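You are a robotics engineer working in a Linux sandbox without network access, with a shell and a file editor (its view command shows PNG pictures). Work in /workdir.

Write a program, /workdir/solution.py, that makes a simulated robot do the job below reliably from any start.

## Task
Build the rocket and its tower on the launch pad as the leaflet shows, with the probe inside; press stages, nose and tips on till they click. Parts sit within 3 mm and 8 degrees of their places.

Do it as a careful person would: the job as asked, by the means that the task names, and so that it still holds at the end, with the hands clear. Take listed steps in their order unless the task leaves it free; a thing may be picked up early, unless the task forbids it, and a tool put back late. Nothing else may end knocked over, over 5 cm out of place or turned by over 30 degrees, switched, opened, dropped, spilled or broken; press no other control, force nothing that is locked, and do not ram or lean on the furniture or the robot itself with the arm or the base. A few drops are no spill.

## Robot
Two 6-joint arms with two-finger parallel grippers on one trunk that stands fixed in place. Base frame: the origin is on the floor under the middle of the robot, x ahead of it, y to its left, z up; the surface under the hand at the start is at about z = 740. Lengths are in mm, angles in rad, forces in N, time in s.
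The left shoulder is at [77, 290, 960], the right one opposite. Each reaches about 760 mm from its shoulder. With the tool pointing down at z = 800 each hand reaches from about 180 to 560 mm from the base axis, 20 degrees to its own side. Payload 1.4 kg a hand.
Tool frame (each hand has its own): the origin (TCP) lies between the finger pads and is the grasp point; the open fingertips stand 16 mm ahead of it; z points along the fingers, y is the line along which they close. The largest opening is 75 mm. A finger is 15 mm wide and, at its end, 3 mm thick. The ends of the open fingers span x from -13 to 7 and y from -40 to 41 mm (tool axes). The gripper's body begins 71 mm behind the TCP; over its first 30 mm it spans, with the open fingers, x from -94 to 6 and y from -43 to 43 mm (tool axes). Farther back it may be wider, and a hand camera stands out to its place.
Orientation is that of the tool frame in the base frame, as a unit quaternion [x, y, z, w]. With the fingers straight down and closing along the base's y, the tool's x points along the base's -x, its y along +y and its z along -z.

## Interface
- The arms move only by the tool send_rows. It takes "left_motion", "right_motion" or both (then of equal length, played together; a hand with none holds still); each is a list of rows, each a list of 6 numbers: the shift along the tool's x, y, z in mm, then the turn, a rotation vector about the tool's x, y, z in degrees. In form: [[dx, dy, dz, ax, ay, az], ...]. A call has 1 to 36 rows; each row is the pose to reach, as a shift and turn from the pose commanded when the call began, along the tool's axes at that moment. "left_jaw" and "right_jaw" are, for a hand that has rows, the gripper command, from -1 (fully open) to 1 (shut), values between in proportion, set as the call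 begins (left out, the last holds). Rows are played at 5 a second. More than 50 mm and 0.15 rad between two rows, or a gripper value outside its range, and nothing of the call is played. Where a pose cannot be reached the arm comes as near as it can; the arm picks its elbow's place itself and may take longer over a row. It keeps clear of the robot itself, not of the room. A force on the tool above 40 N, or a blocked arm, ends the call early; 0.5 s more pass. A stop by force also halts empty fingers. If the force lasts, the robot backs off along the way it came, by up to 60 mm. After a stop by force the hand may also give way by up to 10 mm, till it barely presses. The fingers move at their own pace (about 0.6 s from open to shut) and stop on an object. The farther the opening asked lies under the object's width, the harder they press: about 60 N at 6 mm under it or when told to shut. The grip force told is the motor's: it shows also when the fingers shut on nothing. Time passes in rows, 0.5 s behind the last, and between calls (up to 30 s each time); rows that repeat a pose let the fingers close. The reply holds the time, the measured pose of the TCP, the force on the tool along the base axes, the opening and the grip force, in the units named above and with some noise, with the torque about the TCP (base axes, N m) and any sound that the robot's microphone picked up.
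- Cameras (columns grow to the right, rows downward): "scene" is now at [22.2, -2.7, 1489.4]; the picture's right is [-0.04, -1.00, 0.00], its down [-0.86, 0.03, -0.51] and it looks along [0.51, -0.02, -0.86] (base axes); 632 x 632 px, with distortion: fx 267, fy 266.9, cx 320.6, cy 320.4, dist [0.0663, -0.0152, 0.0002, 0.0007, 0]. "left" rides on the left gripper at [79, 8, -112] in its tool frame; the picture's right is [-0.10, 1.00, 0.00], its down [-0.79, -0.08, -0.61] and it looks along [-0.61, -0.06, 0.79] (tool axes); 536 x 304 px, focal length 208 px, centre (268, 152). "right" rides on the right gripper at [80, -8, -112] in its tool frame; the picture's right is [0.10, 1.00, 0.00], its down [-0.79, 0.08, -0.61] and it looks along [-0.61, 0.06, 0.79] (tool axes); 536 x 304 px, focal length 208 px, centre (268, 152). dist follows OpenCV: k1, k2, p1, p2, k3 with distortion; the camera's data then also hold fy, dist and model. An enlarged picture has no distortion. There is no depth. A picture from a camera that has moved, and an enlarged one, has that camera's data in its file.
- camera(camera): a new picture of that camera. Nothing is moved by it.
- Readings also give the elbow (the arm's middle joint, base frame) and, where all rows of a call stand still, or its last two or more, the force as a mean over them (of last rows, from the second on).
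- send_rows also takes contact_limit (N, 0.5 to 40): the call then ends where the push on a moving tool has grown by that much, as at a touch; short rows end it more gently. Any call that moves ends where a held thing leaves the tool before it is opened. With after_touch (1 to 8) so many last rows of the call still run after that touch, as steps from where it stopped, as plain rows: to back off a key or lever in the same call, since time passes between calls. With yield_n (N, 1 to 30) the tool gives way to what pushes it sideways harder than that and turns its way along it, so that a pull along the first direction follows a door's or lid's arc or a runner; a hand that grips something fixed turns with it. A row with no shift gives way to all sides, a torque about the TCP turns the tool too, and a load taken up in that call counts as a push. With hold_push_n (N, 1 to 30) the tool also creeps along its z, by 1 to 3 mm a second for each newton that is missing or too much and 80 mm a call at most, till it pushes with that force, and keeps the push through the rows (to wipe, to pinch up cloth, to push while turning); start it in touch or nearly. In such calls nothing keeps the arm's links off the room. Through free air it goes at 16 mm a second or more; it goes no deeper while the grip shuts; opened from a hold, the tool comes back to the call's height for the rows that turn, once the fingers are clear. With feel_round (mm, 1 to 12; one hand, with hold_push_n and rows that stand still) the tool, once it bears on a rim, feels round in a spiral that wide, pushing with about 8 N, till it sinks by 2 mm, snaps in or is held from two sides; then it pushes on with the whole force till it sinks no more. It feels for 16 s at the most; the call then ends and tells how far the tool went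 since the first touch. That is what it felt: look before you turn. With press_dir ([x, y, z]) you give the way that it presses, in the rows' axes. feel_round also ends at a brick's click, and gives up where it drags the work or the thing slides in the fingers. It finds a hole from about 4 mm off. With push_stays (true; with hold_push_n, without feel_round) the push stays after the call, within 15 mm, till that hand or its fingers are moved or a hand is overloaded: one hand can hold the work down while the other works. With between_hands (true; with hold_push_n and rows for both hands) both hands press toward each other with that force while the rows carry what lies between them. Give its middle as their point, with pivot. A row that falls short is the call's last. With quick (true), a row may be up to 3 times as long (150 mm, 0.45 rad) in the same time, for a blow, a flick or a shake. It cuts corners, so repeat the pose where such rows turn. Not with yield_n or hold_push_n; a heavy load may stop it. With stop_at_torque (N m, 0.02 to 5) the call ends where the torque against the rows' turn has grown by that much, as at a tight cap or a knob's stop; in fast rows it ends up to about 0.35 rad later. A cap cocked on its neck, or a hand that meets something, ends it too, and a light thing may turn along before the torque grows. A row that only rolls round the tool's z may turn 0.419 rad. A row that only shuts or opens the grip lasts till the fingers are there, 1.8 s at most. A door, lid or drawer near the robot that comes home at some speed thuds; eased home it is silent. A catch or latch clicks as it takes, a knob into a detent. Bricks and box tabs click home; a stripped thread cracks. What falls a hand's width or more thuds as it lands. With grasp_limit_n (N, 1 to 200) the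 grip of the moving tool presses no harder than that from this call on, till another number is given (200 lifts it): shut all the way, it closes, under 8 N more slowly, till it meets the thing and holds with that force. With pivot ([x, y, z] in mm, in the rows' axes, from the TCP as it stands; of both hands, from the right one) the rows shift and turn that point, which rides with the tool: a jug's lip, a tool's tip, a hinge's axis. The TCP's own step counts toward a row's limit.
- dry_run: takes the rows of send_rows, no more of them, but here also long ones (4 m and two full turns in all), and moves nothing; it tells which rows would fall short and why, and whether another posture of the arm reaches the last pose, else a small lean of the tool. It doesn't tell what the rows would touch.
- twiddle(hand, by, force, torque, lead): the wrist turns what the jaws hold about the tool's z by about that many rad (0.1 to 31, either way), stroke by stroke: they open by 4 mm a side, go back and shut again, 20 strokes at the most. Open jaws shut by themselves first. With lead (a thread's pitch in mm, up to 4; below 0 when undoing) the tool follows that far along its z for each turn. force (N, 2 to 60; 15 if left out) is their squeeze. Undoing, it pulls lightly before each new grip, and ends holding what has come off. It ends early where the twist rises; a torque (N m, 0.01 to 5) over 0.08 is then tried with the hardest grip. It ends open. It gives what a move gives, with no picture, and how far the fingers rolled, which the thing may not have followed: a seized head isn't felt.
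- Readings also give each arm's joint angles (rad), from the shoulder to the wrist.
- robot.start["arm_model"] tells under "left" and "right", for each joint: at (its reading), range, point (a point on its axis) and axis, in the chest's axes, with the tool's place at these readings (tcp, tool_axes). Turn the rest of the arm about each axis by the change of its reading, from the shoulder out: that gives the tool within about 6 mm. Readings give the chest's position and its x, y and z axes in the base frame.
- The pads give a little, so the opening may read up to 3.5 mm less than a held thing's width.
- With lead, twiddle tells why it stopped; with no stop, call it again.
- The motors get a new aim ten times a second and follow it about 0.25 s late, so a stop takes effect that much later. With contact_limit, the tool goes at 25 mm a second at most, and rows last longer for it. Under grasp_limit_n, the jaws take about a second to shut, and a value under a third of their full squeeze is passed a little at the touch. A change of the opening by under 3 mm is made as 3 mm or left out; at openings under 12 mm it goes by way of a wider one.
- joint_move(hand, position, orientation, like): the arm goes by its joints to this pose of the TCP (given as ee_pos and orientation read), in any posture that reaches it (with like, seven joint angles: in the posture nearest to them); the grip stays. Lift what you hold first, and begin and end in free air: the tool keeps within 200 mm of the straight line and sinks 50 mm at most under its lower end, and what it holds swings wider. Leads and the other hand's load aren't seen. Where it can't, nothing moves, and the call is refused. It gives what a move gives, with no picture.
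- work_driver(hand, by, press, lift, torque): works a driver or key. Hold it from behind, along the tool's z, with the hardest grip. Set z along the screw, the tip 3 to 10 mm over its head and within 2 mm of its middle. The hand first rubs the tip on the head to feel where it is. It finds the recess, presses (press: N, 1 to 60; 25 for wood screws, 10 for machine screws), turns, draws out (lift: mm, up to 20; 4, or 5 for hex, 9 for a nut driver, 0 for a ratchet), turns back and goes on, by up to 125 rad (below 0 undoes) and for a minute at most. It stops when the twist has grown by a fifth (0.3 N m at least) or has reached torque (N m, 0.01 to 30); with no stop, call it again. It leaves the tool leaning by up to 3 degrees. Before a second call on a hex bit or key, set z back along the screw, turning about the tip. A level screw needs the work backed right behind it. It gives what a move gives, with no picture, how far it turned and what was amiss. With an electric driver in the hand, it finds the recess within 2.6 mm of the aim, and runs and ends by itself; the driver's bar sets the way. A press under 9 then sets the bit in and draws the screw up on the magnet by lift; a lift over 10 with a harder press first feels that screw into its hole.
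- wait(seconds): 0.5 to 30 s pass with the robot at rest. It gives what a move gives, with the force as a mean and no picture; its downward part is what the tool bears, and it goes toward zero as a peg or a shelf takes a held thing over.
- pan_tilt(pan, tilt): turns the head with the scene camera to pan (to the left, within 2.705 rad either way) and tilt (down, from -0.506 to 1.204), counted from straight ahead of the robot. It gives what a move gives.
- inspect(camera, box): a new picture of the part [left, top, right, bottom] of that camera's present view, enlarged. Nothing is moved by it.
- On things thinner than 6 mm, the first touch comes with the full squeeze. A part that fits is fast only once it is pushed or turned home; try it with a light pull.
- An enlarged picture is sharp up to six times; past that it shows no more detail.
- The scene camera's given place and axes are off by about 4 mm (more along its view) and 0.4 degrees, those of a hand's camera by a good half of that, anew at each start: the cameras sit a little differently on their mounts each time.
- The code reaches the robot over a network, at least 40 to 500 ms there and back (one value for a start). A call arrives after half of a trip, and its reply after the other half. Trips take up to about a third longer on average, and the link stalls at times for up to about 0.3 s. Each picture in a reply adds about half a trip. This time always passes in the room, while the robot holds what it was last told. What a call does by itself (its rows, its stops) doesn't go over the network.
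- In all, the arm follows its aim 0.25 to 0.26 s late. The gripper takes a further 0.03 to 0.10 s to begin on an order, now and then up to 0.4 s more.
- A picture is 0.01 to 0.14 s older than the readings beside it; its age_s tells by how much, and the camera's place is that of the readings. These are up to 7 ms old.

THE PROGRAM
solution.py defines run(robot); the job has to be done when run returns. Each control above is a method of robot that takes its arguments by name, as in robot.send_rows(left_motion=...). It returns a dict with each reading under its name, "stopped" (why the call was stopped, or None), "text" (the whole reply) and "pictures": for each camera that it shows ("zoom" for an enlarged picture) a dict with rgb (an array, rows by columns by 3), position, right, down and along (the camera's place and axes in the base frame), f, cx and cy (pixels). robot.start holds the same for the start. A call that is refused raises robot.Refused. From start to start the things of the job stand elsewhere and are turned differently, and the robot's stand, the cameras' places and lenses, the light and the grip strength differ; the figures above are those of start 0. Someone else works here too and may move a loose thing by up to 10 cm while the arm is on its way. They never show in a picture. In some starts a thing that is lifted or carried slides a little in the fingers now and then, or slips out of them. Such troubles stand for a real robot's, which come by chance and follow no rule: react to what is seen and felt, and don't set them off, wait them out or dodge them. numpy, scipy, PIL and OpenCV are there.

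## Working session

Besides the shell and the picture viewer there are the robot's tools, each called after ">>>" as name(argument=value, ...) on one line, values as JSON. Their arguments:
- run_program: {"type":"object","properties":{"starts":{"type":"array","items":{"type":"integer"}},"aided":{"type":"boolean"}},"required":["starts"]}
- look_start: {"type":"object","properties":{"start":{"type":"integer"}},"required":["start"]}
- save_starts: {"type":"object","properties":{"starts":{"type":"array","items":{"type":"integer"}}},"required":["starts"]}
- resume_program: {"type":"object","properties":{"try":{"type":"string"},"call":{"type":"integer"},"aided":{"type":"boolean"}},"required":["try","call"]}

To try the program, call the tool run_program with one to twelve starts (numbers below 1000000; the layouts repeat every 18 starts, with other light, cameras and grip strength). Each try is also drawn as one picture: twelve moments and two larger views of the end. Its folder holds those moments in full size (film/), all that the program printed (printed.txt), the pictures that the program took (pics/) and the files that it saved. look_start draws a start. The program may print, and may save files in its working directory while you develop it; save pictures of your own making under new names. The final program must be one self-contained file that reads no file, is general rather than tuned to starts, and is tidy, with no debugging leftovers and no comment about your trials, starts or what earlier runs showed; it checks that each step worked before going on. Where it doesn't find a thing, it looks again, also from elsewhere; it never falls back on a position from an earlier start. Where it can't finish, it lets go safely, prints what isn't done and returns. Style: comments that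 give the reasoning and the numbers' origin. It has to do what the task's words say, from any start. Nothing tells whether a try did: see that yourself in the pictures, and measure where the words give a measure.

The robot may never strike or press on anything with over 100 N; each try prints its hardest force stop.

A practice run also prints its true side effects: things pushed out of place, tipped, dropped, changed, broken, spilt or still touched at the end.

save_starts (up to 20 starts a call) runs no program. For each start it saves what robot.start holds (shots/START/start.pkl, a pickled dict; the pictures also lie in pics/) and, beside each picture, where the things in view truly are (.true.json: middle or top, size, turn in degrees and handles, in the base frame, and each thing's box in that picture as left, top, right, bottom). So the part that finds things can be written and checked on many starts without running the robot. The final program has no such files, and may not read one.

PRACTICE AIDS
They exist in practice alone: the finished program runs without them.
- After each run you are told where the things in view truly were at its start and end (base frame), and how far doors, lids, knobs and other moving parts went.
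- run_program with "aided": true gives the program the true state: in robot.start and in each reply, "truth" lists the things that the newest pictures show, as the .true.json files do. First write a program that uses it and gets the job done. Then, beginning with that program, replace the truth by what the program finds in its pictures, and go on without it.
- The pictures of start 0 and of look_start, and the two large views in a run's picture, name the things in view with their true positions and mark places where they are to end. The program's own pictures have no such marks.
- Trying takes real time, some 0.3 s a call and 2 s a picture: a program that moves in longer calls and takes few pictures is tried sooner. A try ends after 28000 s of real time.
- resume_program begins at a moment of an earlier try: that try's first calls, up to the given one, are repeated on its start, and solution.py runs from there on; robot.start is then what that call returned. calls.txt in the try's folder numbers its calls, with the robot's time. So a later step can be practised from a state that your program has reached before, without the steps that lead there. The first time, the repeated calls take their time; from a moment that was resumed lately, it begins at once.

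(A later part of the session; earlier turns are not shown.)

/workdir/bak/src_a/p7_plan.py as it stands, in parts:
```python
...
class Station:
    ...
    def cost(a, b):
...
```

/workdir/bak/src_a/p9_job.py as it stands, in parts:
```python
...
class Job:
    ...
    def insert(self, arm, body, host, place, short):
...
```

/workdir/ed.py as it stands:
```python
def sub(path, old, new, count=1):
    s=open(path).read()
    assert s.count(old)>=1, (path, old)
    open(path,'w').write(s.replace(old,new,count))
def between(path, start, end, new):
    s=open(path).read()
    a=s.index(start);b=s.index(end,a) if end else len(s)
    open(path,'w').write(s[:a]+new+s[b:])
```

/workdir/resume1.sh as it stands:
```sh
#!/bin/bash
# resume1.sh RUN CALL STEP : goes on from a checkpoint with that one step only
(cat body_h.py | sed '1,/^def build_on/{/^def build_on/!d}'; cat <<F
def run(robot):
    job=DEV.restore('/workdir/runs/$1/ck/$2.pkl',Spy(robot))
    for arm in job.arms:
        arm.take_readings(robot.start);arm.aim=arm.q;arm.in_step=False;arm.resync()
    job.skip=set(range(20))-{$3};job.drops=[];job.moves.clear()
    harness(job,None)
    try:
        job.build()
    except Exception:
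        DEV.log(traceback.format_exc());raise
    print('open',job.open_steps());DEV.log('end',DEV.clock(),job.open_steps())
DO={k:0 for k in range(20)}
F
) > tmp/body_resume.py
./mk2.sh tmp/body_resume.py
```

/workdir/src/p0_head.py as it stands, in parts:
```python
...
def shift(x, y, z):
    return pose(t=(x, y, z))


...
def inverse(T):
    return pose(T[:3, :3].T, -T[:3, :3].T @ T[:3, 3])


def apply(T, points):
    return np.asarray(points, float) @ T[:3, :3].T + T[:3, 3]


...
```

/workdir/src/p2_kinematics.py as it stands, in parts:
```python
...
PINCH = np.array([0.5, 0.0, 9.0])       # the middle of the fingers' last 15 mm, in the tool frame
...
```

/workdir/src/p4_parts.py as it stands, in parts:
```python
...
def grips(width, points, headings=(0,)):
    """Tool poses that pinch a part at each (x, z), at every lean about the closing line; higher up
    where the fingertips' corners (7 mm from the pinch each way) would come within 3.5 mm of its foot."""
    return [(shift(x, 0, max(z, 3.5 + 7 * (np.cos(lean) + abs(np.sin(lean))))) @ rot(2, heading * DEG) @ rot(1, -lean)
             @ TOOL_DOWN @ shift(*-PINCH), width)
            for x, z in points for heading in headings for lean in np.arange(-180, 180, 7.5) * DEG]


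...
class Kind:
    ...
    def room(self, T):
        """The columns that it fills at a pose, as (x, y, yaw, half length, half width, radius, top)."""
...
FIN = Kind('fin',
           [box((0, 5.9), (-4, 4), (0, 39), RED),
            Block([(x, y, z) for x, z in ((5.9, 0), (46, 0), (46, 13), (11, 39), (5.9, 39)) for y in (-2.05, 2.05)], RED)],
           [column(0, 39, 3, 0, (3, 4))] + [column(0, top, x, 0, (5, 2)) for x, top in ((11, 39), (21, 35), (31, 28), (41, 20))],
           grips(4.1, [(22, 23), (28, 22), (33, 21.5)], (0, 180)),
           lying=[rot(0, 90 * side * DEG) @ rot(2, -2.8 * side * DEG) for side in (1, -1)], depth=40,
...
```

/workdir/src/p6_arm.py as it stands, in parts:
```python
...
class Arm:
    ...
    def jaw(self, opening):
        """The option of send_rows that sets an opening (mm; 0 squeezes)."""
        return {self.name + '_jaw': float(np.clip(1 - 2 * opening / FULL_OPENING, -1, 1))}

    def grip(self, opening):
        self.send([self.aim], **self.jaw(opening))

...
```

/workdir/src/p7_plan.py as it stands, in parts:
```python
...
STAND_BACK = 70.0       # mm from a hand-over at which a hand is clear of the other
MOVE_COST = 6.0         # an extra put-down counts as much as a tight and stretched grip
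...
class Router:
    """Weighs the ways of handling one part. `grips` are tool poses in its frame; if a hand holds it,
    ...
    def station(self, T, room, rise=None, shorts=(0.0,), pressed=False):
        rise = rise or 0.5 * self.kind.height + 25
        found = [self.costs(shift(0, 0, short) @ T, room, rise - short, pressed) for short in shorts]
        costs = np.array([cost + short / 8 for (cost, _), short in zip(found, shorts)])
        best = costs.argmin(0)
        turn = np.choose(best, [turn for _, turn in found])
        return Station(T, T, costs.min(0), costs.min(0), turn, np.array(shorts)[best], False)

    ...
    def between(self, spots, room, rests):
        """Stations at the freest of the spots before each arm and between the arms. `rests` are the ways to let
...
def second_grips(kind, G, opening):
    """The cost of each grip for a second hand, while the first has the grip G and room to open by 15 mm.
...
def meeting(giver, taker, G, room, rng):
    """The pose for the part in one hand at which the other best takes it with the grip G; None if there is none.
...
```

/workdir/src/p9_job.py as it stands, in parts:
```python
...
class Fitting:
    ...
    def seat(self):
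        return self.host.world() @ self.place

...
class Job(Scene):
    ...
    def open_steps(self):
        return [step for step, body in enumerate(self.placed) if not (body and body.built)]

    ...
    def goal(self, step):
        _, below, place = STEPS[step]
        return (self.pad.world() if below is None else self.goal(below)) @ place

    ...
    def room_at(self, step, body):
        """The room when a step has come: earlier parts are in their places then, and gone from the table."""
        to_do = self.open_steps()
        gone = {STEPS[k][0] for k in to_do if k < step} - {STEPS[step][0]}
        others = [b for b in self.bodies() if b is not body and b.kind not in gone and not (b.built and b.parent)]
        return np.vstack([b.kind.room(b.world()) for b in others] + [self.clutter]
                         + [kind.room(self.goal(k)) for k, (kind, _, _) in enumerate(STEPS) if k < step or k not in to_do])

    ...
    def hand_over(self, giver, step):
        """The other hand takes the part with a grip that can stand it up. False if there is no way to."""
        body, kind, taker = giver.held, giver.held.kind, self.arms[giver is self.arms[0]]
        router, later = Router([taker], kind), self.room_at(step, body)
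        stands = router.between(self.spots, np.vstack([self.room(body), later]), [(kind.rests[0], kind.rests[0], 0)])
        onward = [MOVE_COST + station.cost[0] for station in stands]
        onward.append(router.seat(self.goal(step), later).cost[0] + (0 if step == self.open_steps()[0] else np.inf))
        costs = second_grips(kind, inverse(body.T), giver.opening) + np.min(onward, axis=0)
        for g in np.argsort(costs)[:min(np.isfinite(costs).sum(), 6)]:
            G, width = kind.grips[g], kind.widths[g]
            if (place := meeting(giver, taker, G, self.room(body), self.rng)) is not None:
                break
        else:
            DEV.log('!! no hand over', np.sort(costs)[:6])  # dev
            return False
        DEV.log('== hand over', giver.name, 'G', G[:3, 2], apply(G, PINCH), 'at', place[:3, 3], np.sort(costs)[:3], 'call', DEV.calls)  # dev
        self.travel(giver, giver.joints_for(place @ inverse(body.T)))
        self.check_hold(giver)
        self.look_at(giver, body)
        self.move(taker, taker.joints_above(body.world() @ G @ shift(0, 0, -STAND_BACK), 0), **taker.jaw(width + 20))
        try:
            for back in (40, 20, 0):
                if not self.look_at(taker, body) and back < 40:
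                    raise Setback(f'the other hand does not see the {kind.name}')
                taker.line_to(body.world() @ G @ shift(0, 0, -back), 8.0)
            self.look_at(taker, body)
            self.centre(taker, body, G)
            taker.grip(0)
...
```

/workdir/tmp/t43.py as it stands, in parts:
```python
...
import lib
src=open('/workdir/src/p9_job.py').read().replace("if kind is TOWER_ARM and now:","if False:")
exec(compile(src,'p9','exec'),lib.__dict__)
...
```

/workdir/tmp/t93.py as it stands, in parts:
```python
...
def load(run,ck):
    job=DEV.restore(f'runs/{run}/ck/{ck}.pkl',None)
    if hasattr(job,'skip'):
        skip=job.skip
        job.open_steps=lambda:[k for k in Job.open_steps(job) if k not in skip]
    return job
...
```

```bash
cd /workdir && cat > tmp/t95.py <<'E'
import sys;sys.path.insert(0,'/workdir');sys.path.insert(0,'/workdir/tmp')
from t93 import *
for run,ck in (('057_start11',231),):
    job=load(run,ck)
    giver=[a for a in job.arms if a.held][0];body=giver.held;kind=body.kind;taker=job.arms[giver is job.arms[0]];step=job.open_steps()[0]
    t0=time.time()
    router, later = Router([taker], kind), job.room_at(step, body)
    stands = router.between(job.spots, np.vstack([job.room(body), later]), [(kind.rests[0], kind.rests[0], 0)])
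    onward = [MOVE_COST + station.cost[0] for station in stands]
    onward.append(router.seat(job.goal(step), later).cost[0])
    sg=second_grips(kind, inverse(body.T), giver.opening)
    costs = sg + np.min(onward, axis=0)
    print(run,ck,time.time()-t0,np.isfinite(costs).sum())
    for g in np.argsort(costs)[:np.isfinite(costs).sum()]:
        t0=time.time()
        G=kind.grips[g];print('  ',g,G[:3,2].round(2),G[:3,0].round(2),apply(G,PINCH),costs[g].round(1),sg[g].round(1),onward[-1][g].round(1),meeting(giver,taker,G,job.room(body),job.rng) is not None,round(time.time()-t0,1))
E
OMP_NUM_THREADS=1 python3 tmp/t95.py; grep -n -B3 -A28 "^FIN\b\|def fin_" src/p4_parts.py | head -120
```

```text
057_start11 231 0.8081018924713135 15
   118 [-0.38  0.   -0.92] [-0.92  0.    0.38] [33.   0.  21.5] 9.2 1.2 inf False 0.8
   117 [-0.5   0.   -0.87] [-0.87  0.    0.5 ] [33.   0.  21.5] 9.4 0.8 inf False 0.8
   119 [-0.26  0.   -0.97] [-0.97  0.    0.26] [33.   0.  21.5] 9.6 2.2 inf False 0.7
   63 [-0.5   0.   -0.87] [-0.87  0.    0.5 ] [28.  0. 22.] 10.2 1.6 inf False 0.5
   116 [-0.61  0.   -0.79] [-0.79  0.    0.61] [33.   0.  21.5] 10.4 0.5 inf False 0.5
   64 [-0.38  0.   -0.92] [-0.92  0.    0.38] [28.  0. 22.] 10.6 2.6 inf False 0.4
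   62 [-0.61  0.   -0.79] [-0.79  0.    0.61] [28.  0. 22.] 10.9 1.0 inf False 0.4
   120 [-0.13  0.   -0.99] [-0.99  0.    0.13] [33.   0.  21.5] 10.9 4.0 inf False 0.5
   139 [-0.79  0.   -0.61] [ 0.61 -0.   -0.79] [33.   0.  21.5] 11.9 4.9 inf False 1.2
   65 [-0.26  0.   -0.97] [-0.97  0.    0.26] [28.  0. 22.] 12.0 4.7 inf False 0.5
   14 [-0.61  0.   -0.79] [-0.79  0.    0.61] [22.  0. 23.] 12.3 2.6 inf False 0.5
   15 [-0.5   0.   -0.87] [-0.87  0.    0.5 ] [22.  0. 23.] 12.8 4.1 inf False 0.4
   121 [ 0.  0. -1.] [-1.  0.  0.] [33.   0.  21.5] 13.6 7.0 inf False 0.4
   16 [-0.38  0.   -0.92] [-0.92  0.    0.38] [22.  0. 23.] 14.4 6.4 inf False 0.7
   66 [-0.13  0.   -0.99] [-0.99  0.    0.13] [28.  0. 22.] 15.0 8.1 inf False 0.4
152-TAIL = Kind('tail', tail_solids(), [column(24, 60), column(13, 68)],
153-            grips(48, [(0, 38)], (25, 35, 45, 55, 65)), QUARTERS, [rot(1, 90 * DEG) @ rot(2, 45 * DEG)], depth=13.6,
154-            makeshift=side_grips(68, 34, 24, [(0, 24)], 45), fallen=ON_HEAD)
155:FIN = Kind('fin',
156-           [box((0, 5.9), (-4, 4), (0, 39), RED),
157-            Block([(x, y, z) for x, z in ((5.9, 0), (46, 0), (46, 13), (11, 39), (5.9, 39)) for y in (-2.05, 2.05)], RED)],
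158-           [column(0, 39, 3, 0, (3, 4))] + [column(0, top, x, 0, (5, 2)) for x, top in ((11, 39), (21, 35), (31, 28), (41, 20))],
159-           grips(4.1, [(22, 23), (28, 22), (33, 21.5)], (0, 180)),
160-           lying=[rot(0, 90 * side * DEG) @ rot(2, -2.8 * side * DEG) for side in (1, -1)], depth=40,
161-           # Lying flat, it offers only its edges: the ends of its thick root, or the root's back and the blade's tip.
162-           makeshift=side_grips(39, 19.5, 4, [(3, 0)], 30) + side_grips(46, 6.5, 3, [(23, 0)], 15, (90, 270)),
163-           fallen=[rot(1, -90 * DEG)])
164-BOOSTER = Kind('booster',
165-               [Turned([(0, 0, 0), (10.9, 0, BLACK), (11, 18.8, BLACK), (12, 18.8, BLUE), (12, 53.9, BLUE),
166-                        (12, 59.1, WHITE), (12, 66, BLUE)] + stud(7.5, 66, 74, BLUE))],
167-               [column(12, 66), column(7.5, 74)], grips(24, [(0, 46), (0, 56)]), SPINS, ON_SIDE, depth=18)
168-TIP = Kind('tip',
169-           [Turned([(0, 0, 0), (12, 0, RED), (12, 8, RED), (10.5, 14.4, RED), (7.9, 20, RED), (3.9, 25, RED),
170-                    (1.3, 28.2, RED), (0, 28.2, RED)])],
171-           [column(12, 14), column(9.5, 21), column(5, 29)], grips(24, [(0, 11.5)]), SPINS, [rot(1, 108 * DEG)],
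172-           depth=8, clicks=True, makeshift=grips(24, [(0, 16.5), (0, 20)]))
173-LOWER_TANK = Kind('lower tank',
174-                  [Turned([(0, 0, 0), (24, 0, WHITE), (24, 30, WHITE), (24, 35, RED), (24, 37, WHITE),
175-                           (24, 42, RED), (24, 46, WHITE)] + stud(14.9, 46, 55, WHITE))],
176-                  [column(24, 46), column(15, 55)], grips(48, [(0, 22), (0, 32)]), SPINS, ON_SIDE,
177-                  depth=8.5, clicks=True, makeshift=side_grips(55, 27.5, 24, [(0, 24)], 0), fallen=ON_HEAD)
178-COLLAR = Kind('collar',
179-              [Turned([(0, 9, 0), (15.2, 9, BLACK), (15.2, 0, BLACK), (24, 0, BLACK), (24, 8, BLACK), (20, 22, BLACK)]
180-                      + stud(8.9, 22, 31, BLACK))],
181-              [column(24, 14), column(22, 22), column(9, 31)], grips(48, [(0, 11.5)]), SPINS, [rot(1, 142 * DEG)],
182-              depth=9, clicks=True, fallen=ON_HEAD + [rot(1, 106 * DEG)])
183-UPPER_TANK = Kind('upper tank',
```

```bash
cd /workdir && sed -n 60,150p src/p4_parts.py; cat > tmp/t96.py <<'E'
import sys;sys.path.insert(0,'/workdir');sys.path.insert(0,'/workdir/tmp')
from t93 import *
job=load('057_start11',231)
giver=[a for a in job.arms if a.held][0];body=giver.held;kind=FIN;taker=job.arms[giver is job.arms[0]];step=job.open_steps()[0]
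router, later = Router([taker], kind), job.room_at(step, body)
stands = router.between(job.spots, np.vstack([job.room(body), later]), [(kind.rests[0], kind.rests[0], 0)])
onward = np.min([station.cost[0] for station in stands],0)
room=job.room(body)
for k in np.flatnonzero(~kind.sound):
    G1=kind.grips[k]
    sg=second_grips(kind,G1,kind.widths[k])
    c=sg+onward
    if not np.isfinite(sg).any(): continue
    out=[]
    for gv,tk in (job.arms,job.arms[::-1]):
        gv.held=body;body.T=inverse(G1);gv.opening=kind.widths[k];tk.opening=24
        out.append(''.join('X' if meeting(gv,tk,kind.grips[g],room,job.rng) is not None else '.' for g in np.argsort(c)[:min(np.isfinite(c).sum(),4)]))
    print(k,G1[:3,2].round(2),G1[:3,0].round(2),apply(G1,PINCH).round(1),'sg',sg.min().round(1),c.min().round(1),out,flush=True)
E
OMP_NUM_THREADS=1 timeout 550 python3 tmp/t96.py
```

```text
        self.height = self.shape.corners[:, 2].max()
        self.rests = [np.eye(4)] + [self.resting(R) for R in lying]
        self.rests_after_fall = self.rests + [self.resting(R) for R in fallen]

    def resting(self, R):
        return shift(*-apply(R, self.shape.centre)[:2], -apply(R, self.shape.corners)[:, 2].min()) @ R

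    def teeter(self):
        """For a round part: the pose on its rim from which it just drops onto its foot, and the pose that it then has.
        It is tilted by 7 degrees less than would bring its middle over the rim."""
        rim = self.columns[0, 4]
        tilt = rot(1, np.arctan2(rim, self.height / 2) - 7 * DEG)
        return self.resting(tilt), self.resting(tilt) @ shift(rim, 0, 0) @ inverse(tilt) @ shift(-rim, 0, 0)

    def yaws(self, rest):
        """The turns on the table, 15 degrees apart, that differ for one way to rest."""
        return np.arange(0, 360 // len(self.alike) if abs(rest[2, 2]) > 0.99 else 360, 15) * DEG

    def fits_in_hand(self, G, width):
        """Do only the fingers' inner faces touch the part?"""
        centres, radii = hand_balls(G[None], width + 1)
        gaps = distances(centres[0], self.room(np.eye(4))) - radii
        return ((gaps > np.where(np.arange(len(radii)) < 2 * len(FINGER_BALLS), 0, 5)) | (centres[0, :, 2] < -radii - 5)).all()

    def nearest(self, T, goal):
        """T, turned by that one of the like turns which brings it nearest to `goal`."""
        return T @ self.alike[np.trace((inverse(goal) @ T @ self.alike)[:, :3, :3], axis1=1, axis2=2).argmax()]

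    def room(self, T):
        """The columns that it fills at a pose, as (x, y, yaw, half length, half width, radius, top)."""
        if T[2, 2] > 0.97:
            c = self.columns
            return np.c_[apply(T, c[:, [0, 1, 5]])[:, :2], np.full(len(c), yaw_of(T)), c[:, 2:5], c[:, 5] + T[2, 3]]
        heading = np.arctan2(T[1, 2], T[0, 2])
        corners = apply(rot(2, -heading) @ T, self.shape.corners)
        low, high = corners.min(0), corners.max(0)
        return np.array([[*apply(rot(2, heading), (low + high) / 2)[:2], heading, *(high - low)[:2] / 2, 0, high[2]]])


class Assembly:
    """Things that stand on one another, as one upright kind with one shape."""
    rests, alike, yaws = [np.eye(4)], [np.eye(4)], Kind.yaws

    def __init__(self, things):
        self.things, self.shape = things, self
        self.corners = np.vstack([apply(T, shape.corners) for shape, T in things])
        self.centre = (self.corners.min(0) + self.corners.max(0)) / 2
        self.radius = np.linalg.norm(self.corners - self.centre, axis=1).max() + 0.5

    def edges(self, eye):
        edges = [(shape.edges(apply(inverse(T), eye)), T) for shape, T in self.things]
        return (np.vstack([apply(T, points) for (points, _), T in edges]),
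                np.vstack([along @ T[:3, :3].T for (_, along), T in edges]))

    def hit(self, eye, rays):
        hits = [(shape.hit(apply(inverse(T), eye), rays @ T[:3, :3]), T) for shape, T in self.things]
        return first_hit([(t, normal @ T[:3, :3].T, colour) for (t, normal, colour), T in hits])


def tail_solids():
    """A nozzle, a core with the stud, and four sectors whose lips form the T-slots."""
    solids = [Turned([(0, 0, 0), (18.7, 0, BLACK), (13, 15, BLACK), (24, 15, WHITE), (24, 20, WHITE),
                      (12.7, 20, WHITE)] + stud(12.7, 59.5, 68, WHITE)[1:]),
              prism([apply(Q, (13.1, y, 0))[:2] for Q in QUARTERS for y in (-4.4, 4.4)], (20, 59.5), WHITE)]
    arc = np.linspace(np.arcsin(4.4 / 24), np.arccos(4.4 / 24), 12)
    for Q in QUARTERS:
        solids.append(prism([*(24 * np.c_[np.cos(arc), np.sin(arc)]), (13.1, 4.4), (4.4, 13.1)], (20, 59.5), WHITE, Q))
        solids += [prism([(20.4, 2.4 * s), (23.9, 2.4 * s), (23.6, 4.4 * s), (20.4, 4.4 * s)], (20, 58), WHITE, Q)
                   for s in (-1, 1)]
        solids.append(box((23.5, 23.8), (-2.4, 2.4), (20, 58), GREY, Q))    # the dark inside, as it shows between the lips
    return solids


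PAD_TOP = 12.3
PINS = [apply(Q, (33.23, 33.23, 0))[:2] for Q in QUARTERS]
SOCKET_Y = 90.0
RACK_TOP = 6.0
RACK_ROWS = (-54, -18, 18, 54)
RACK_SLOTS = [shift(-23, y, RACK_TOP) for y in RACK_ROWS]
ON_SIDE, ON_HEAD = [rot(1, 90 * DEG)], [rot(0, np.pi)]

PAD = Kind('pad',
           [box((-73.6, 73.6), (-73.6, 111.7), (1.5, PAD_TOP), SLATE),
            box((-73.6, 73.6), (-73.6, 111.7), (0, 1.5), UNKNOWN), square_post(5.85, PAD_TOP, 25.6, 1, SLATE)]
           + [Turned([(0, PAD_TOP, 0)] + stud(3.75, PAD_TOP, 30, SLATE), pin) for pin in PINS]
           + [box((12.25, 16.8), (-16.8, 16.8), (PAD_TOP, 25), SLATE, shift(0, SOCKET_Y, 0) @ Q) for Q in QUARTERS],
           [column(0, PAD_TOP, 0, 19, (74, 93)), column(0, 26, half=(6, 6)), column(0, 25, 0, SOCKET_Y, (17, 17))]
           + [column(4, 30, *pin) for pin in PINS])
RACK = Kind('rack',
            [box((-25.3, 26.3), (-72, 72), (0, RACK_TOP), GREY)]
            + [box((-11.4, 22.5), (y + 2.7 * s, y + 6.4 * s), (RACK_TOP, 16), GREY) for y in RACK_ROWS for s in (-1, 1)],
159 [-0.13  0.99 -0.  ] [-0.99 -0.13  0.  ] [ 3.  -7.4 19.5] sg 7.0 inf ['', '']
160 [ 0.  1. -0.] [-1.  0.  0.] [ 3.  -6.5 19.5] sg 1.6 10.3 ['X', 'X']
161 [ 0.13  0.99 -0.  ] [-0.99  0.13 -0.  ] [ 3.  -7.4 19.5] sg 0.8 6.5 ['XXXX', 'XXXX']
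162 [ 0.26  0.97 -0.  ] [-0.97  0.26 -0.  ] [ 3.  -8.1 19.5] sg 0.6 4.7 ['XXXX', 'XXXX']
163 [ 0.38  0.92 -0.  ] [-0.92  0.38 -0.  ] [ 3.  -8.6 19.5] sg 0.4 3.8 ['XXXX', 'XXXX']
164 [ 0.5   0.87 -0.  ] [-0.87  0.5  -0.  ] [ 3.  -9.1 19.5] sg 0.4 3.1 ['XXXX', 'XXXX']
165 [ 0.5   0.87 -0.  ] [ 0.87 -0.5  -0.  ] [ 3.  -9.1 19.5] sg 0.2 1.9 ['XXXX', 'XXXX']
166 [ 0.38  0.92 -0.  ] [ 0.92 -0.38 -0.  ] [ 3.  -8.6 19.5] sg 0.2 1.8 ['XXXX', 'XXXX']
167 [ 0.26  0.97 -0.  ] [ 0.97 -0.26 -0.  ] [ 3.  -8.1 19.5] sg 0.2 1.7 ['XXXX', 'XXXX']
168 [ 0.13  0.99 -0.  ] [ 0.99 -0.13 -0.  ] [ 3.  -7.4 19.5] sg 0.2 1.7 ['XXXX', 'XXXX']
169 [ 0.  1. -0.] [ 1. -0. -0.] [ 3.  -6.5 19.5] sg 0.2 2.0 ['XXXX', 'XXXX']
170 [-0.13  0.99 -0.  ] [ 0.99  0.13 -0.  ] [ 3.  -7.4 19.5] sg 0.2 2.2 ['XXXX', 'XXXX']
171 [-0.26  0.97 -0.  ] [ 0.97  0.26 -0.  ] [ 3.  -8.1 19.5] sg 0.3 2.5 ['XXXX', 'XXXX']
172 [-0.38  0.92 -0.  ] [ 0.92  0.38 -0.  ] [ 3.  -8.6 19.5] sg 0.3 3.0 ['XXXX', 'XXXX']
173 [-0.5   0.87  0.  ] [ 0.87  0.5  -0.  ] [ 3.  -9.1 19.5] sg 0.9 3.7 ['XXXX', 'XXXX']
177 [-0.13 -0.99 -0.  ] [-0.99  0.13  0.  ] [ 3.   7.4 19.5] sg 7.0 inf ['', '']
178 [ 0. -1. -0.] [-1.  0.  0.] [ 3.   6.5 19.5] sg 1.6 10.3 ['X', 'X']
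179 [ 0.13 -0.99 -0.  ] [-0.99 -0.13 -0.  ] [ 3.   7.4 19.5] sg 0.8 6.5 ['XXXX', 'XXXX']
180 [ 0.26 -0.97 -0.  ] [-0.97 -0.26 -0.  ] [ 3.   8.1 19.5] sg 0.6 4.7 ['XXXX', 'XXXX']
181 [ 0.38 -0.92 -0.  ] [-0.92 -0.38 -0.  ] [ 3.   8.6 19.5] sg 0.4 3.8 ['XXXX', 'XXXX']
182 [ 0.5  -0.87 -0.  ] [-0.87 -0.5  -0.  ] [ 3.   9.1 19.5] sg 0.4 3.1 ['XXXX', 'XXXX']
183 [ 0.5  -0.87  0.  ] [0.87 0.5  0.  ] [ 3.   9.1 19.5] sg 0.2 1.9 ['XXXX', 'XXXX']
184 [ 0.38 -0.92 -0.  ] [0.92 0.38 0.  ] [ 3.   8.6 19.5] sg 0.2 1.8 ['XXXX', 'XXXX']
185 [ 0.26 -0.97 -0.  ] [0.97 0.26 0.  ] [ 3.   8.1 19.5] sg 0.2 1.7 ['XXXX', 'XXXX']
186 [ 0.13 -0.99 -0.  ] [0.99 0.13 0.  ] [ 3.   7.4 19.5] sg 0.2 1.7 ['XXXX', 'XXXX']
187 [ 0. -1. -0.] [ 1. -0.  0.] [ 3.   6.5 19.5] sg 0.2 2.0 ['XXXX', 'XXXX']
188 [-0.13 -0.99 -0.  ] [ 0.99 -0.13  0.  ] [ 3.   7.4 19.5] sg 0.2 2.2 ['XXXX', 'XXXX']
189 [-0.26 -0.97 -0.  ] [ 0.97 -0.26  0.  ] [ 3.   8.1 19.5] sg 0.3 2.5 ['XXXX', 'XXXX']
190 [-0.38 -0.92 -0.  ] [ 0.92 -0.38  0.  ] [ 3.   8.6 19.5] sg 0.3 3.0 ['XXXX', 'XXXX']
191 [-0.5  -0.87 -0.  ] [ 0.87 -0.5   0.  ] [ 3.   9.1 19.5] sg 0.9 3.7 ['XXXX', 'XXXX']
193 [-0.    0.99 -0.13] [-0.   -0.13 -0.99] [23.  -8.4  6.5] sg 3.9 4.1 ['XXXX', 'XXXX']
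194 [ 0.  1. -0.] [-0. -0. -1.] [23.  -7.5  6.5] sg 1.6 1.6 ['XXXX', 'XXXX']
195 [0.   0.99 0.13] [-0.    0.13 -0.99] [23.  -8.4  6.5] sg 1.0 1.1 ['XXXX', 'XXXX']
196 [0.   0.97 0.26] [-0.    0.26 -0.97] [23.  -9.1  6.5] sg 0.8 0.8 ['XXXX', 'XXXX']
197 [0.   0.97 0.26] [ 0.   -0.26  0.97] [23.  -9.1  6.5] sg 0.4 0.5 ['XXXX', 'XXXX']
198 [0.   0.99 0.13] [ 0.   -0.13  0.99] [23.  -8.4  6.5] sg 0.4 0.4 ['XXXX', 'XXXX']
199 [ 0.  1. -0.] [0. 0. 1.] [23.  -7.5  6.5] sg 0.4 0.5 ['XXXX', 'XXXX']
200 [-0.    0.99 -0.13] [0.   0.13 0.99] [23.  -8.4  6.5] sg 0.4 0.5 ['XXXX', 'XXXX']
201 [-0.    0.97 -0.26] [0.   0.26 0.97] [23.  -9.1  6.5] sg 0.4 0.5 ['XXXX', 'XXXX']
202 [-0.   -0.97  0.26] [-0.    0.26  0.97] [23.   9.1  6.5] sg 0.4 0.5 ['XXXX', 'XXXX']
203 [-0.   -0.99  0.13] [-0.    0.13  0.99] [23.   8.4  6.5] sg 0.4 0.4 ['XXXX', 'XXXX']
204 [ 0. -1. -0.] [-0. -0.  1.] [23.   7.5  6.5] sg 0.4 0.5 ['XXXX', 'XXXX']
205 [ 0.   -0.99 -0.13] [-0.   -0.13  0.99] [23.   8.4  6.5] sg 0.4 0.5 ['XXXX', 'XXXX']
206 [ 0.   -0.97 -0.26] [-0.   -0.26  0.97] [23.   9.1  6.5] sg 0.4 0.5 ['XXXX', 'XXXX']
208 [ 0.   -0.99 -0.13] [ 0.    0.13 -0.99] [23.   8.4  6.5] sg 3.9 4.1 ['XXXX', 'XXXX']
209 [ 0. -1. -0.] [ 0.  0. -1.] [23.   7.5  6.5] sg 1.6 1.6 ['XXXX', 'XXXX']
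210 [-0.   -0.99  0.13] [ 0.   -0.13 -0.99] [23.   8.4  6.5] sg 1.0 1.1 ['XXXX', 'XXXX']
211 [-0.   -0.97  0.26] [ 0.   -0.26 -0.97] [23.   9.1  6.5] sg 0.8 0.8 ['XXXX', '.XXX']
```

```bash
cd /workdir && sed -i 's/    t0=time.time()\n    router/XX/' tmp/t95.py && sed -i 's/^    sg=second_grips/    print("taker opening",taker.opening);taker.opening=24\n    sg=second_grips/' tmp/t95.py && OMP_NUM_THREADS=1 python3 tmp/t95.py; sed -n 183,232p src/p4_parts.py
```

```text
taker opening 74.2
057_start11 231 1.0201046466827393 15
   118 [-0.38  0.   -0.92] [-0.92  0.    0.38] [33.   0.  21.5] 9.2 1.2 inf True 0.3
   117 [-0.5   0.   -0.87] [-0.87  0.    0.5 ] [33.   0.  21.5] 9.4 0.8 inf True 0.3
   119 [-0.26  0.   -0.97] [-0.97  0.    0.26] [33.   0.  21.5] 9.6 2.2 inf True 0.3
   63 [-0.5   0.   -0.87] [-0.87  0.    0.5 ] [28.  0. 22.] 10.2 1.6 inf True 0.3
   116 [-0.61  0.   -0.79] [-0.79  0.    0.61] [33.   0.  21.5] 10.4 0.5 inf True 0.3
   64 [-0.38  0.   -0.92] [-0.92  0.    0.38] [28.  0. 22.] 10.6 2.6 inf True 0.3
   62 [-0.61  0.   -0.79] [-0.79  0.    0.61] [28.  0. 22.] 10.9 1.0 inf True 0.2
   120 [-0.13  0.   -0.99] [-0.99  0.    0.13] [33.   0.  21.5] 10.9 4.0 inf True 0.2
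   139 [-0.79  0.   -0.61] [ 0.61 -0.   -0.79] [33.   0.  21.5] 11.9 4.9 inf True 0.2
   65 [-0.26  0.   -0.97] [-0.97  0.    0.26] [28.  0. 22.] 12.0 4.7 inf True 0.2
   14 [-0.61  0.   -0.79] [-0.79  0.    0.61] [22.  0. 23.] 12.3 2.6 inf True 0.2
   15 [-0.5   0.   -0.87] [-0.87  0.    0.5 ] [22.  0. 23.] 12.8 4.1 inf True 0.2
   121 [ 0.  0. -1.] [-1.  0.  0.] [33.   0.  21.5] 13.6 7.0 inf True 0.2
   16 [-0.38  0.   -0.92] [-0.92  0.    0.38] [22.  0. 23.] 14.4 6.4 inf True 0.2
   66 [-0.13  0.   -0.99] [-0.99  0.    0.13] [28.  0. 22.] 15.0 8.1 inf True 0.2
UPPER_TANK = Kind('upper tank',
                  [Turned([(0, 0, 0), (20, 0, BLUE), (20, 19.9, BLUE), (20, 25.1, WHITE), (20, 30, BLUE)]
                          + stud(16.5, 30, 38, BLUE)[:3]
                          + [(12.4, 38, BLUE), (11.4, 37, BLUE), (11.4, 30, BLUE), (0, 30, BLUE)])],
                  [column(20, 30), column(16.6, 38)], grips(40, [(0, 15)]), SPINS, ON_SIDE, depth=9, clicks=True,
                  fallen=ON_HEAD)
PROBE = Kind('probe',
             [Turned([(0, 0, 0), (11, 0, GOLD), (11, 11.45, GOLD), (11, 16.5, NAVY), (11, 21.5, GOLD),
                      (3.5, 25.5, GLINT), (6.9, 29.5, GLINT), (7, 30.7, SILVER), (0, 30.7, SILVER)])],
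             [column(11, 23), column(7, 31)], grips(22, [(0, 20), (0, 13)]), SPINS, ON_SIDE, depth=8)
NOSE = Kind('nose',
            [Turned([(0, 34, 0), (13.5, 34, UNKNOWN), (17, 21, GREY), (17, 1.3, GREY), (18.4, 0, WHITE), (20, 0, WHITE),
                     (20, 22, WHITE), (16.9, 34.1, WHITE), (12.8, 42.7, RED), (8.4, 50.2, RED), (2, 57, RED), (0, 57, RED)])],
            [column(20, 30), column(17, 41), column(11, 52), column(5, 57)], grips(40, [(0, 13)]), SPINS,
            [rot(1, 104.5 * DEG), rot(1, 114 * DEG)], depth=8, clicks=True)
TOWER = Kind('tower',
             [box((-12, 12), (-12, 12), (0, 11), YELLOW), box((-12, 12), (-12, 12), (135, 140), YELLOW),
              square_post(5, 140, 154, 1.3, YELLOW), box((-11.5, 11.5), (-11.5, 11.5), (11, 135), UNKNOWN)]
             + [box((10, 12), (10, 12), (11, 135), YELLOW, Q) for Q in QUARTERS],
             [column(0, 140, half=(12, 12)), column(0, 154, half=(5, 5))], grips(24, [(0, 85), (0, 102)]), QUARTERS,
             ON_SIDE, depth=13, makeshift=grips(24, [(0, 15), (0, 50), (0, 128)]))
TOWER_ARM = Kind('tower arm',
                 [box((5.35, 11), (-11, 11), (0, 12.45), YELLOW, Q) for Q in QUARTERS]
                 + [box((11, 66.1), (-6.85, 6.85), (0, 12), YELLOW)]
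                 + [box((x, x + 5.05), (-7.1, 7.1), (1.3, 12.25), BLACK) for x in (38.25, 48.3, 58.35)],
                 [column(0, 13, half=(11, 11)), column(0, 12.3, 38.5, 0, (27.5, 7))],
                 grips(22, [(0, 11.5)], (0, 180)) + grips(14, [(26, 11.5), (45, 11.5)], (0, 180)),
                 lying=[rot(0, 90 * side * DEG) @ rot(2, -4.3 * side * DEG) for side in (1, -1)], depth=14,
                 makeshift=grips(32, [(0, 11.5), (30, 11.5), (52, 11.5)], (-30, 30, 150, 210))
                 + side_grips(12, 6, 9, [(20, 0), (56, 0)], 45)
                 + [(shift(0, 0, 12) @ rot(0, np.pi) @ G, width) for G, width in grips(14, [(20, 0), (56, 0)], (0, 180))],
                 fallen=ON_HEAD)

# Open fingers on either side of the finished tower. Leaning by 75 degrees or more, they pass 10 mm under its arm.
ASTRIDE = Kind('tower', TOWER.shape.solids, TOWER.columns,
               [(G, width) for G, width in grips(38, [(-5, 98)]) if G[0, 2] > 0.94 and -0.3 < G[2, 2] < 0.01])
# Shut fingers that point at a spot on the ground, at every lean and turn: for pushing a part along.
POINTER = Kind('spot', [box((-1, 1), (-1, 1), (-3, -2), BLACK)], [column(0, -2)], grips(0, [(0, 0)], range(0, 360, 45)))

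# The leaflet, step by step: the part, the step that gave its seat (None: the pad), and its place there.
# Of like parts the far ones come first, so that the hand need not reach over the near ones.
STEPS = ([(TAIL, None, shift(0, 0, PAD_TOP))]
         + [(FIN, 0, QUARTERS[k] @ shift(13.6, 0, 19)) for k in (0, 1, 3, 2)]
         + [(BOOSTER, None, shift(*PINS[k], PAD_TOP)) for k in (0, 3, 1, 2)]
         + [(TIP, 5 + k, shift(0, 0, 66)) for k in range(4)]
         + [(LOWER_TANK, 0, shift(0, 0, 59.7)), (COLLAR, 13, shift(0, 0, 46)), (UPPER_TANK, 14, shift(0, 0, 22)),
            (PROBE, 15, shift(0, 0, 30)), (NOSE, 15, shift(0, 0, 30)), (TOWER, None, shift(0, SOCKET_Y, PAD_TOP)),
            (TOWER_ARM, 18, shift(0, 0, 140) @ rot(2, -90 * DEG))])
```

```bash
cd /workdir && cat > tmp/e.py <<'E'
from ed import *
sub('src/p9_job.py','''            G, width = kind.grips[g], kind.widths[g]
            if (place := meeting''','''            G, width = kind.grips[g], kind.widths[g]
            taker.grip(width + 20)
            if (place := meeting''')
sub('src/p9_job.py','''shift(0, 0, -STAND_BACK), 0), **taker.jaw(width + 20))''','''shift(0, 0, -STAND_BACK), 0))''')
E
PYTHONPATH=. python3 tmp/e.py; cat src/p6_arm.py; ./resume1.sh 057_start11 231 3
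```

```text
# ---------------------------------------------------------------------------
# An arm: where its tool truly is, and how to bring it somewhere against the joints' friction
# ---------------------------------------------------------------------------

SHOULDER = np.array([60, 300, 960.0])       # where the left arm's first two axes meet
STIFFNESS = np.array([80, 80, 80, 20, 10, 10.0])            # N m/rad: torque told over the joint's lag
FRICTION = np.array([0.55, 0.5, 1.0, 0.75, 0.72, 0.68]) * DEG   # lead that keeps an unloaded joint moving
FRICTION_PER_LOAD = np.array([0, 0.09, 0, 0.4, 0, 0]) * DEG     # more of it for each N m
STEP_SCATTER = np.array([0.12, 0.25, 0.3, 0.18, 0.1, 0.11]) * DEG   # a joint sticks and slips by this much
GIVE = np.array([0, 0.04, 0.03, 0.45, 0.5, 0]) * DEG        # the link behind a motor sags so much a N m
PLAY = np.array([0.16, 0.04, 0.01, 0.02, 0.06, 0.06]) * DEG     # and trails it by so much when driven
DRIFT = np.array([0.1, 0.06, 0.06, 0.12, 0.1, 0.1]) * DEG   # what these leave unexplained
# An aim that lies 120 to 150 mm beyond the tool for 0.4 s counts as a blocked arm; 70 mm give about 12 N.
SAFE_LEAD, LASTING_LEAD = 100.0, 70.0
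JOINT_SETS = np.array(list(itertools.product((0.0, 1.0), repeat=6)))


def friction(q):
    return FRICTION + FRICTION_PER_LOAD * np.abs(gravity_torques(q))


def shortfall(q):
    """As the elbow nears straight, the hand truly stays behind its reading, toward the shoulder. This gives
    the way (..., 3) and the share of that, which falls to a third with each 11 degrees of bend."""
    places = joint_frames(q)[..., :3, 3]
    bend = np.abs(q[..., 2:3] + np.arctan2(LINKS[2, 0], LINKS[2, 2]))
    return unit(places[..., 1, :] - places[..., 3, :]) * np.exp(-bend / (11 * DEG))


class Setback(Exception):
    """Something is not as expected: the table has to be looked at again before the next try."""


class Mishap(Setback):
    """A setback that says nothing against the way that was chosen."""


class Arm:
    """In the filter it has its shortfall, and four errors a joint: zero, give, play and a drift that fades with travel."""

    def __init__(self, robot, belief, name):
        self.robot, self.belief, self.name = robot, belief, name
        self.side = 1 if name == 'left' else -1
        self.base = shift(*SHOULDER * (1, self.side, 1))
        self.shoulder = Frame(belief, None, self.base, spread((0.3, 0.7, 0.1), 3.5))
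        self.errors = np.array([np.zeros(6), GIVE, PLAY, np.zeros(6)])
        self.short = 8.0
        self.slot = belief.enrol(self, 25)
        belief.reset(self.slot, np.diag(np.r_[10, np.array([1.2, 1.2, 1.2, 2.5, 2.5, 2.5]) * DEG, 0.6 * GIVE,
                                              0.5 * PLAY, DRIFT] ** 2))
        self.stickiness = np.ones((2, 6))       # a factor on the friction, learnt for each way of turning
        self.in_step, self.calls = True, 0      # is `aim` the commanded pose? for how many calls has it been?
        self.q = self.aim = None
        self.held = self.width = None           # the body in the hand, and the opening that goes with it
        self.sound = self.slipped = False       # is the hold fit to seat it? has it given way?
        self.clicks = self.setbacks = 0         # clicks heard in all; setbacks with the present hold
        self.take_readings(robot.start)
        self.view = Picture(robot.start['pictures'][name])
        self.mount = inverse(self.base @ forward(self.q)) @ self.view.given
        self.mount_samples = 1
        self.camera = Frame(belief, self, self.mount, spread(0.3, 2.0))
        self.park = np.array([1.2 * self.side, -0.15, 0.15, -0.25, 0, 0])

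    # -- where it is --

    def parked(self):
        return np.abs(self.q - self.park).max() < 0.1

    def correct(self, step):
        self.short += step[0]
        self.errors += step[1:].reshape(4, 6)

    def error_terms(self, q, lead):
        return np.array([np.ones(6), gravity_torques(q), -np.clip(lead / (0.25 * DEG), -1, 1), np.ones(6)])

    def true_joints(self):
        return self.q + (self.errors * self.error_terms(self.q, self.aim - self.q)).sum(0)

    def root(self):
        return self.shoulder.world() @ shift(*self.short * shortfall(self.q))

    def world(self):
        return self.root() @ forward(self.true_joints())

    def world_screws(self):
        return adjoint(self.root()) @ screws(self.true_joints())

    def jacobian(self):
        J = self.shoulder.jacobian()
        J[:, self.slot] = np.c_[np.r_[0, 0, 0, shortfall(self.q)],
                                np.tile(self.world_screws(), 4) * self.error_terms(self.q, self.aim - self.q).ravel()]
        return J

    def joints_for(self, T):
        """The readings at which the tool truly has the poses T; NaN where it cannot."""
        T = inverse(self.shoulder.world()) @ T
        T[..., :3, 3] -= max(self.short, 0) * shortfall(backward(T))
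        q = backward(T)
        if q.ndim == 1 and np.isfinite(q).all():
            return q - (self.errors * self.error_terms(q, 0 * q)).sum(0)
        return q - self.errors[0]

    def set_joints(self, q, read_pose):
        """The pose that is read is finer than the joints' three decimals, and refines them."""
        T = self.base @ forward(q)
        J = adjoint(inverse(T) @ self.base) @ screws(q) / spread(0.05, 0.1)[:, None]
        miss = twist_of(inverse(T) @ read_pose) / spread(0.05, 0.1)
        q = q + np.linalg.solve(J.T @ J + np.eye(6) / (0.05 * DEG) ** 2, J.T @ miss)
        if self.q is None:
            self.aim = q
        else:
            # The first joint crosses its play within half a degree; the rest changes with the posture.
            moved = np.abs(q - self.q)
            keep = np.exp(-moved.max() / (25 * DEG) - moved / (np.array([1, 6, 6, 3, 3, 3]) * DEG))
            drift = slice(self.slot.stop - 6, self.slot.stop)
            self.errors[3] *= keep
            self.belief.P[drift] *= keep[:, None]
            self.belief.P[:, drift] *= keep
            self.belief.P[drift, drift] += np.diag((1 - keep ** 2) * DRIFT ** 2)
            short = self.slot.start
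            self.belief.P[short, short] += (1 - keep[2]) * max(6 ** 2 - self.belief.P[short, short], 0)
        self.q = q

    def take_readings(self, reply):
        a = reply[self.name + '_joint angles']
        q = np.array([-self.side * a[0], a[1], a[3] - np.pi / 2, a[4] - np.pi / 2,
                      self.side * (a[5] - np.pi / 2), self.side * a[6]])
        self.set_joints(q, pose(Rotation.from_quat(reply[self.name + '_orientation']).as_matrix(),
                                reply[self.name + '_ee_pos']))
        self.opening = reply[self.name + '_gripper_width']
        self.listen(reply)

    def listen(self, reply):
        self.clicks += any(line.startswith('heard') and ('snap' in line or 'click' in line)
                           for line in reply['text'].splitlines())
        DEV.reply(self, reply)  # dev

    def loosen(self, angle):
        """Under a push the links give by more than is reckoned with."""
        drift = slice(self.slot.stop - 6, self.slot.stop)
        self.belief.P[drift, drift] += angle ** 2 * np.eye(6)

    def picture(self, box=None):
        """A picture from the hand. Its pose is the freshest reading of the arm."""
        reply = self.robot.inspect(camera=self.name, box=box) if box else self.robot.camera(camera=self.name)
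        picture = Picture(reply['pictures']['zoom' if box else self.name])
        self.listen(reply)
        self.mount_samples += 1
        seen = inverse(self.base @ forward(self.q) @ self.mount) @ picture.given
        self.mount = self.mount @ small_pose(twist_of(seen) / self.mount_samples)
        self.set_joints(self.q, picture.given @ inverse(self.mount))
        return picture

    def own_shapes(self, tool):
        """What the hand's camera sees of the robot."""
        return [(shape, tool @ shift(0, side * self.opening / 2, 0))
                for shape, side in zip(FINGER_SHAPES, (1, -1))] + [(PALM_SHAPE, tool), (CROSSBAR_SHAPE, np.eye(4))]

    # -- moving it --

    def send(self, aims, **options):
        """Plays joint aims as rows, with more rows put in where a step is too long for one. False if it was stopped."""
        path, last = [], self.aim
        for aim in np.clip(aims, Q_MIN - [0, 0, 0.06, 0, 0, 0], Q_MAX):
            step = twist_of(inverse(forward(last)) @ forward(aim))
            n = int(max(np.linalg.norm(step[:3]) / 0.135, np.linalg.norm(step[3:]) / 45) / (3 if 'quick' in options else 1)) + 1
            path += [last + (aim - last) * (k + 1) / n for k in range(n)]
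            last = aim
        for k in range(0, len(path), 36):
            rows = [twist_of(T) for T in inverse(forward(self.aim)) @ forward(path[k:k + 36])]
            DEV.extra = (self.name, self.q, self.aim, np.array(path[k:k + 36]))  # dev
            reply = self.robot.send_rows(**{self.name + '_motion': [[*map(float, r[3:]), *map(float, r[:3] / DEG)]
                                                                    for r in rows]}, **options)
            self.aim, self.calls = path[k:k + 36][-1], self.calls + 1
            self.take_readings(reply)
            if reply['stopped'] or 'out of reach' in reply['text']:
                self.aim, self.in_step = self.q, False
                self.resync()
                if self.held and 'left the tool' in str(reply['stopped']):
                    self.slipped = True
                    raise Mishap(f'the {self.held.kind.name} has slipped out')
                return False
        return True

    def resync(self):
        """Sets the commanded pose anew, by joint_move: after a stop it is not known, and rows, which are
        all relative, let it stray by a millimetre in some hundred calls. An elbow that has come
        too near to straight is bent again by drawing the hand in."""
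        q = self.q
        if q[2] < Q_MIN[2]:
            q = backward(shift(*-3 * unit(joint_frames(q)[3, :3, 3])) @ forward(q))
        T = self.base @ forward(q)
        like = [-self.side * q[0], q[1], 0, q[2] + np.pi / 2, q[3] + np.pi / 2, self.side * q[4] + np.pi / 2, self.side * q[5]]
        try:
            reply = self.robot.joint_move(hand=self.name, position=T[:3, 3].tolist(), like=[*map(float, like)],
                                          orientation=Rotation.from_matrix(T[:3, :3]).as_quat().tolist())
        except self.robot.Refused:
            DEV.log('    !! refused joint_move')  # dev
            return
        self.aim, self.in_step, self.calls = q, True, 0
        self.take_readings(reply)

    def lead(self, q, way):
        """How far the aim has to run ahead of joints that turn this way (+1, -1 or 0)."""
        return way * friction(q) * np.where(way > 0, *self.stickiness)

    def follow(self, waypoints, step, free=True, again=True, **options):
        """Goes through joint waypoints at `step` mm a row (one number, or one a waypoint), speeding up and
        slowing down gently. Where the way is `free`, how short it falls corrects the leads."""
        points = np.vstack([self.q, np.clip(waypoints, Q_MIN, Q_MAX)])
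        dense = np.vstack([np.linspace(a, b, 8, endpoint=False) for a, b in itertools.pairwise(points)] + [points[-1]])
        tools = forward(dense)
        strides = np.maximum(np.linalg.norm(np.diff(tools[:, :3, 3], axis=0), axis=1),
                             np.linalg.norm(np.diff(tools[:, :3, :3], axis=0), axis=(1, 2)) * 220) + 1e-9
        along = np.cumsum(strides) - strides / 2
        limits = np.repeat(np.broadcast_to(step, len(waypoints)), 8) ** 2.0
        limits[[0, -1]] = np.minimum(limits[[0, -1]], [0.4 * limits[0], 16])
        # From row to row the pace changes by 7 mm at most.
        pace = np.sqrt((limits + 14 * np.abs(along - along[:, None])).min(1))
        rows = np.r_[0, np.cumsum(strides / pace)]
        times = np.linspace(0, rows[-1], int(rows[-1]) + 2)[1:]
        path = np.array([np.interp(times, rows, joint) for joint in dense.T]).T
        aims, way, reached = [], np.zeros(6), self.q
        for q, ahead in zip(path, np.vstack([path[1:], path[-1:]])):
            starts = np.abs(ahead - reached) > 0.06 * DEG
            way = np.where(starts, np.sign(ahead - reached), way)
            reached = np.where(starts, q, reached)
            aims.append(q + self.lead(q, way))
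        start, goal = self.q, points[-1]
        # At rest the joints are left unloaded, but for the first one: it stays on one side of its play.
        rest = np.zeros(6)
        rest[0] = 0.25 * DEG * (way[0] or np.sign(self.aim[0] - self.q[0]))
        if not self.send(aims + [aims[-1], goal + rest], **options):
            raise Setback(f'the {self.name} arm was stopped on its way')
        astray = np.linalg.norm(twist_of(inverse(forward(goal)) @ forward(self.q)) / spread(6, 30)) > 1
        if astray and again and self.in_step:
            return self.follow([goal], 8.0, free=False, again=False)     # a stretched arm lags, or swings too far
        if astray or not self.in_step:
            self.in_step = False
            self.resync()
            raise Setback(f'the {self.name} arm did not get where it was sent')
        if free:
            self.learn(way * (np.abs(goal - start) > 0.06 * DEG), start, goal)

    def learn(self, way, start, goal):
        """A joint that fell short needs more lead; one that did not even start, at least 0.2 degrees more."""
        short = np.clip((goal - self.q) * way, -0.5 * DEG, 0.6 * DEG)
        stuck = np.abs(self.q - start) < np.minimum(0.3 * np.abs(goal - start), 0.15 * DEG)
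        more = 0.4 * np.where(stuck, np.maximum(short, 0.5 * DEG), short) / friction(goal)
        self.stickiness = np.clip(self.stickiness + more * [way > 0, way < 0], 0.4, 2.5)

    def joints_above(self, T, height):
        """The joints for the highest pose, up to `height` mm over T, that the arm reaches."""
        for h in np.arange(height, -3, -3):
            q = self.joints_for(shift(0, 0, h) @ T)
            if np.isfinite(q).all() and (q > Q_MIN).all() and (q < Q_MAX).all():
                return q
        raise Setback(f'the {self.name} arm does not reach')

    def line_to(self, T, step=15.0, free=True):
        """Moves the tool straight to a pose, or as far toward it as the arm reaches."""
        start = self.world()
        twist = twist_of(inverse(start) @ T)
        n = int(np.linalg.norm(twist[3:]) / 8) + 1
        path = np.array([self.joints_for(start @ small_pose(twist * (k + 1) / n)) for k in range(n)])
        path = path[((path > Q_MIN - 0.03) & (path < Q_MAX + 0.03)).all(1)]
        if len(path):
            self.follow(path, step, free)

    def miss(self, T, point):
        """The turn and the shift of a point of the tool (base axes) that would bring it to T,
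        and what each joint does toward them."""
        now = self.world()
        place = apply(now, point)
        turn = Rotation.from_matrix(T[:3, :3] @ now[:3, :3].T).as_rotvec()
        return np.r_[turn, apply(T, point) - place], adjoint(shift(*-place)) @ self.world_screws()

    def nudge(self, miss, J, weigh):
        """One small correction; True if none is needed. `weigh` takes a miss to multiples of what
        is allowed. Each joint that moves adds its scatter, so the best set of joints is sought."""
        miss, J = weigh @ miss, weigh @ J
        if miss @ miss < 1:
            return True
        lever = (J * J).sum(0)
        sets = J * JOINT_SETS[:, None]
        steps = np.linalg.solve(sets.transpose(0, 2, 1) @ sets + np.diag(1e-4 * lever + 0.05 / DEG ** 2),
                                (miss @ sets)[..., None])[..., 0]
        cost = ((miss - steps @ J.T) ** 2).sum(1) + 0.5 * JOINT_SETS @ (lever * STEP_SCATTER ** 2)
        step = steps[1 + cost[1:].argmin()]
        self.follow([self.q + np.where(step == 0, 0, np.sign(step) * np.maximum(np.abs(step), 0.1 * DEG))], 15.0)
        return False

    def jaw(self, opening):
        """The option of send_rows that sets an opening (mm; 0 squeezes)."""
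        return {self.name + '_jaw': float(np.clip(1 - 2 * opening / FULL_OPENING, -1, 1))}

    def grip(self, opening):
        self.send([self.aim], **self.jaw(opening))

    def push(self, q, force, point, jab=False):
        """Aims so far beyond the joints q that their springs put a pure force (N, base axes) on a point of
        the tool. It comes and goes in small steps, since the joints do not all follow equally fast.
        An arm that gets blocked after a call's last row has its aim reset without a word, and the rows that
        should ease it would then pull. So no more than LASTING_LEAD is left standing when a call ends."""
        J = adjoint(shift(*-apply(self.world(), point)))[3:] @ self.world_screws()
        lead = J.T @ force / 1000 * (1 / STIFFNESS + GIVE)
        full, run_up, lasting = (q + lead * most / max(np.linalg.norm(J @ lead), most)
                                 for most in (1000, SAFE_LEAD, LASTING_LEAD))

        def ramp(a, b):
            return list(np.linspace(a, b, min(int(np.linalg.norm(J @ (b - a)) / 7) + 2, 15) + 1)[1:])

        if np.allclose(full, lasting):
            return self.send(ramp(self.aim, full) + [full])
        if jab:
            return self.send(ramp(self.aim, run_up) + [run_up] + [full] * 3 + ramp(full, lasting), quick=True)
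        return self.send(ramp(self.aim, full) + [full] * 3 + ramp(full, lasting) + [lasting])
```

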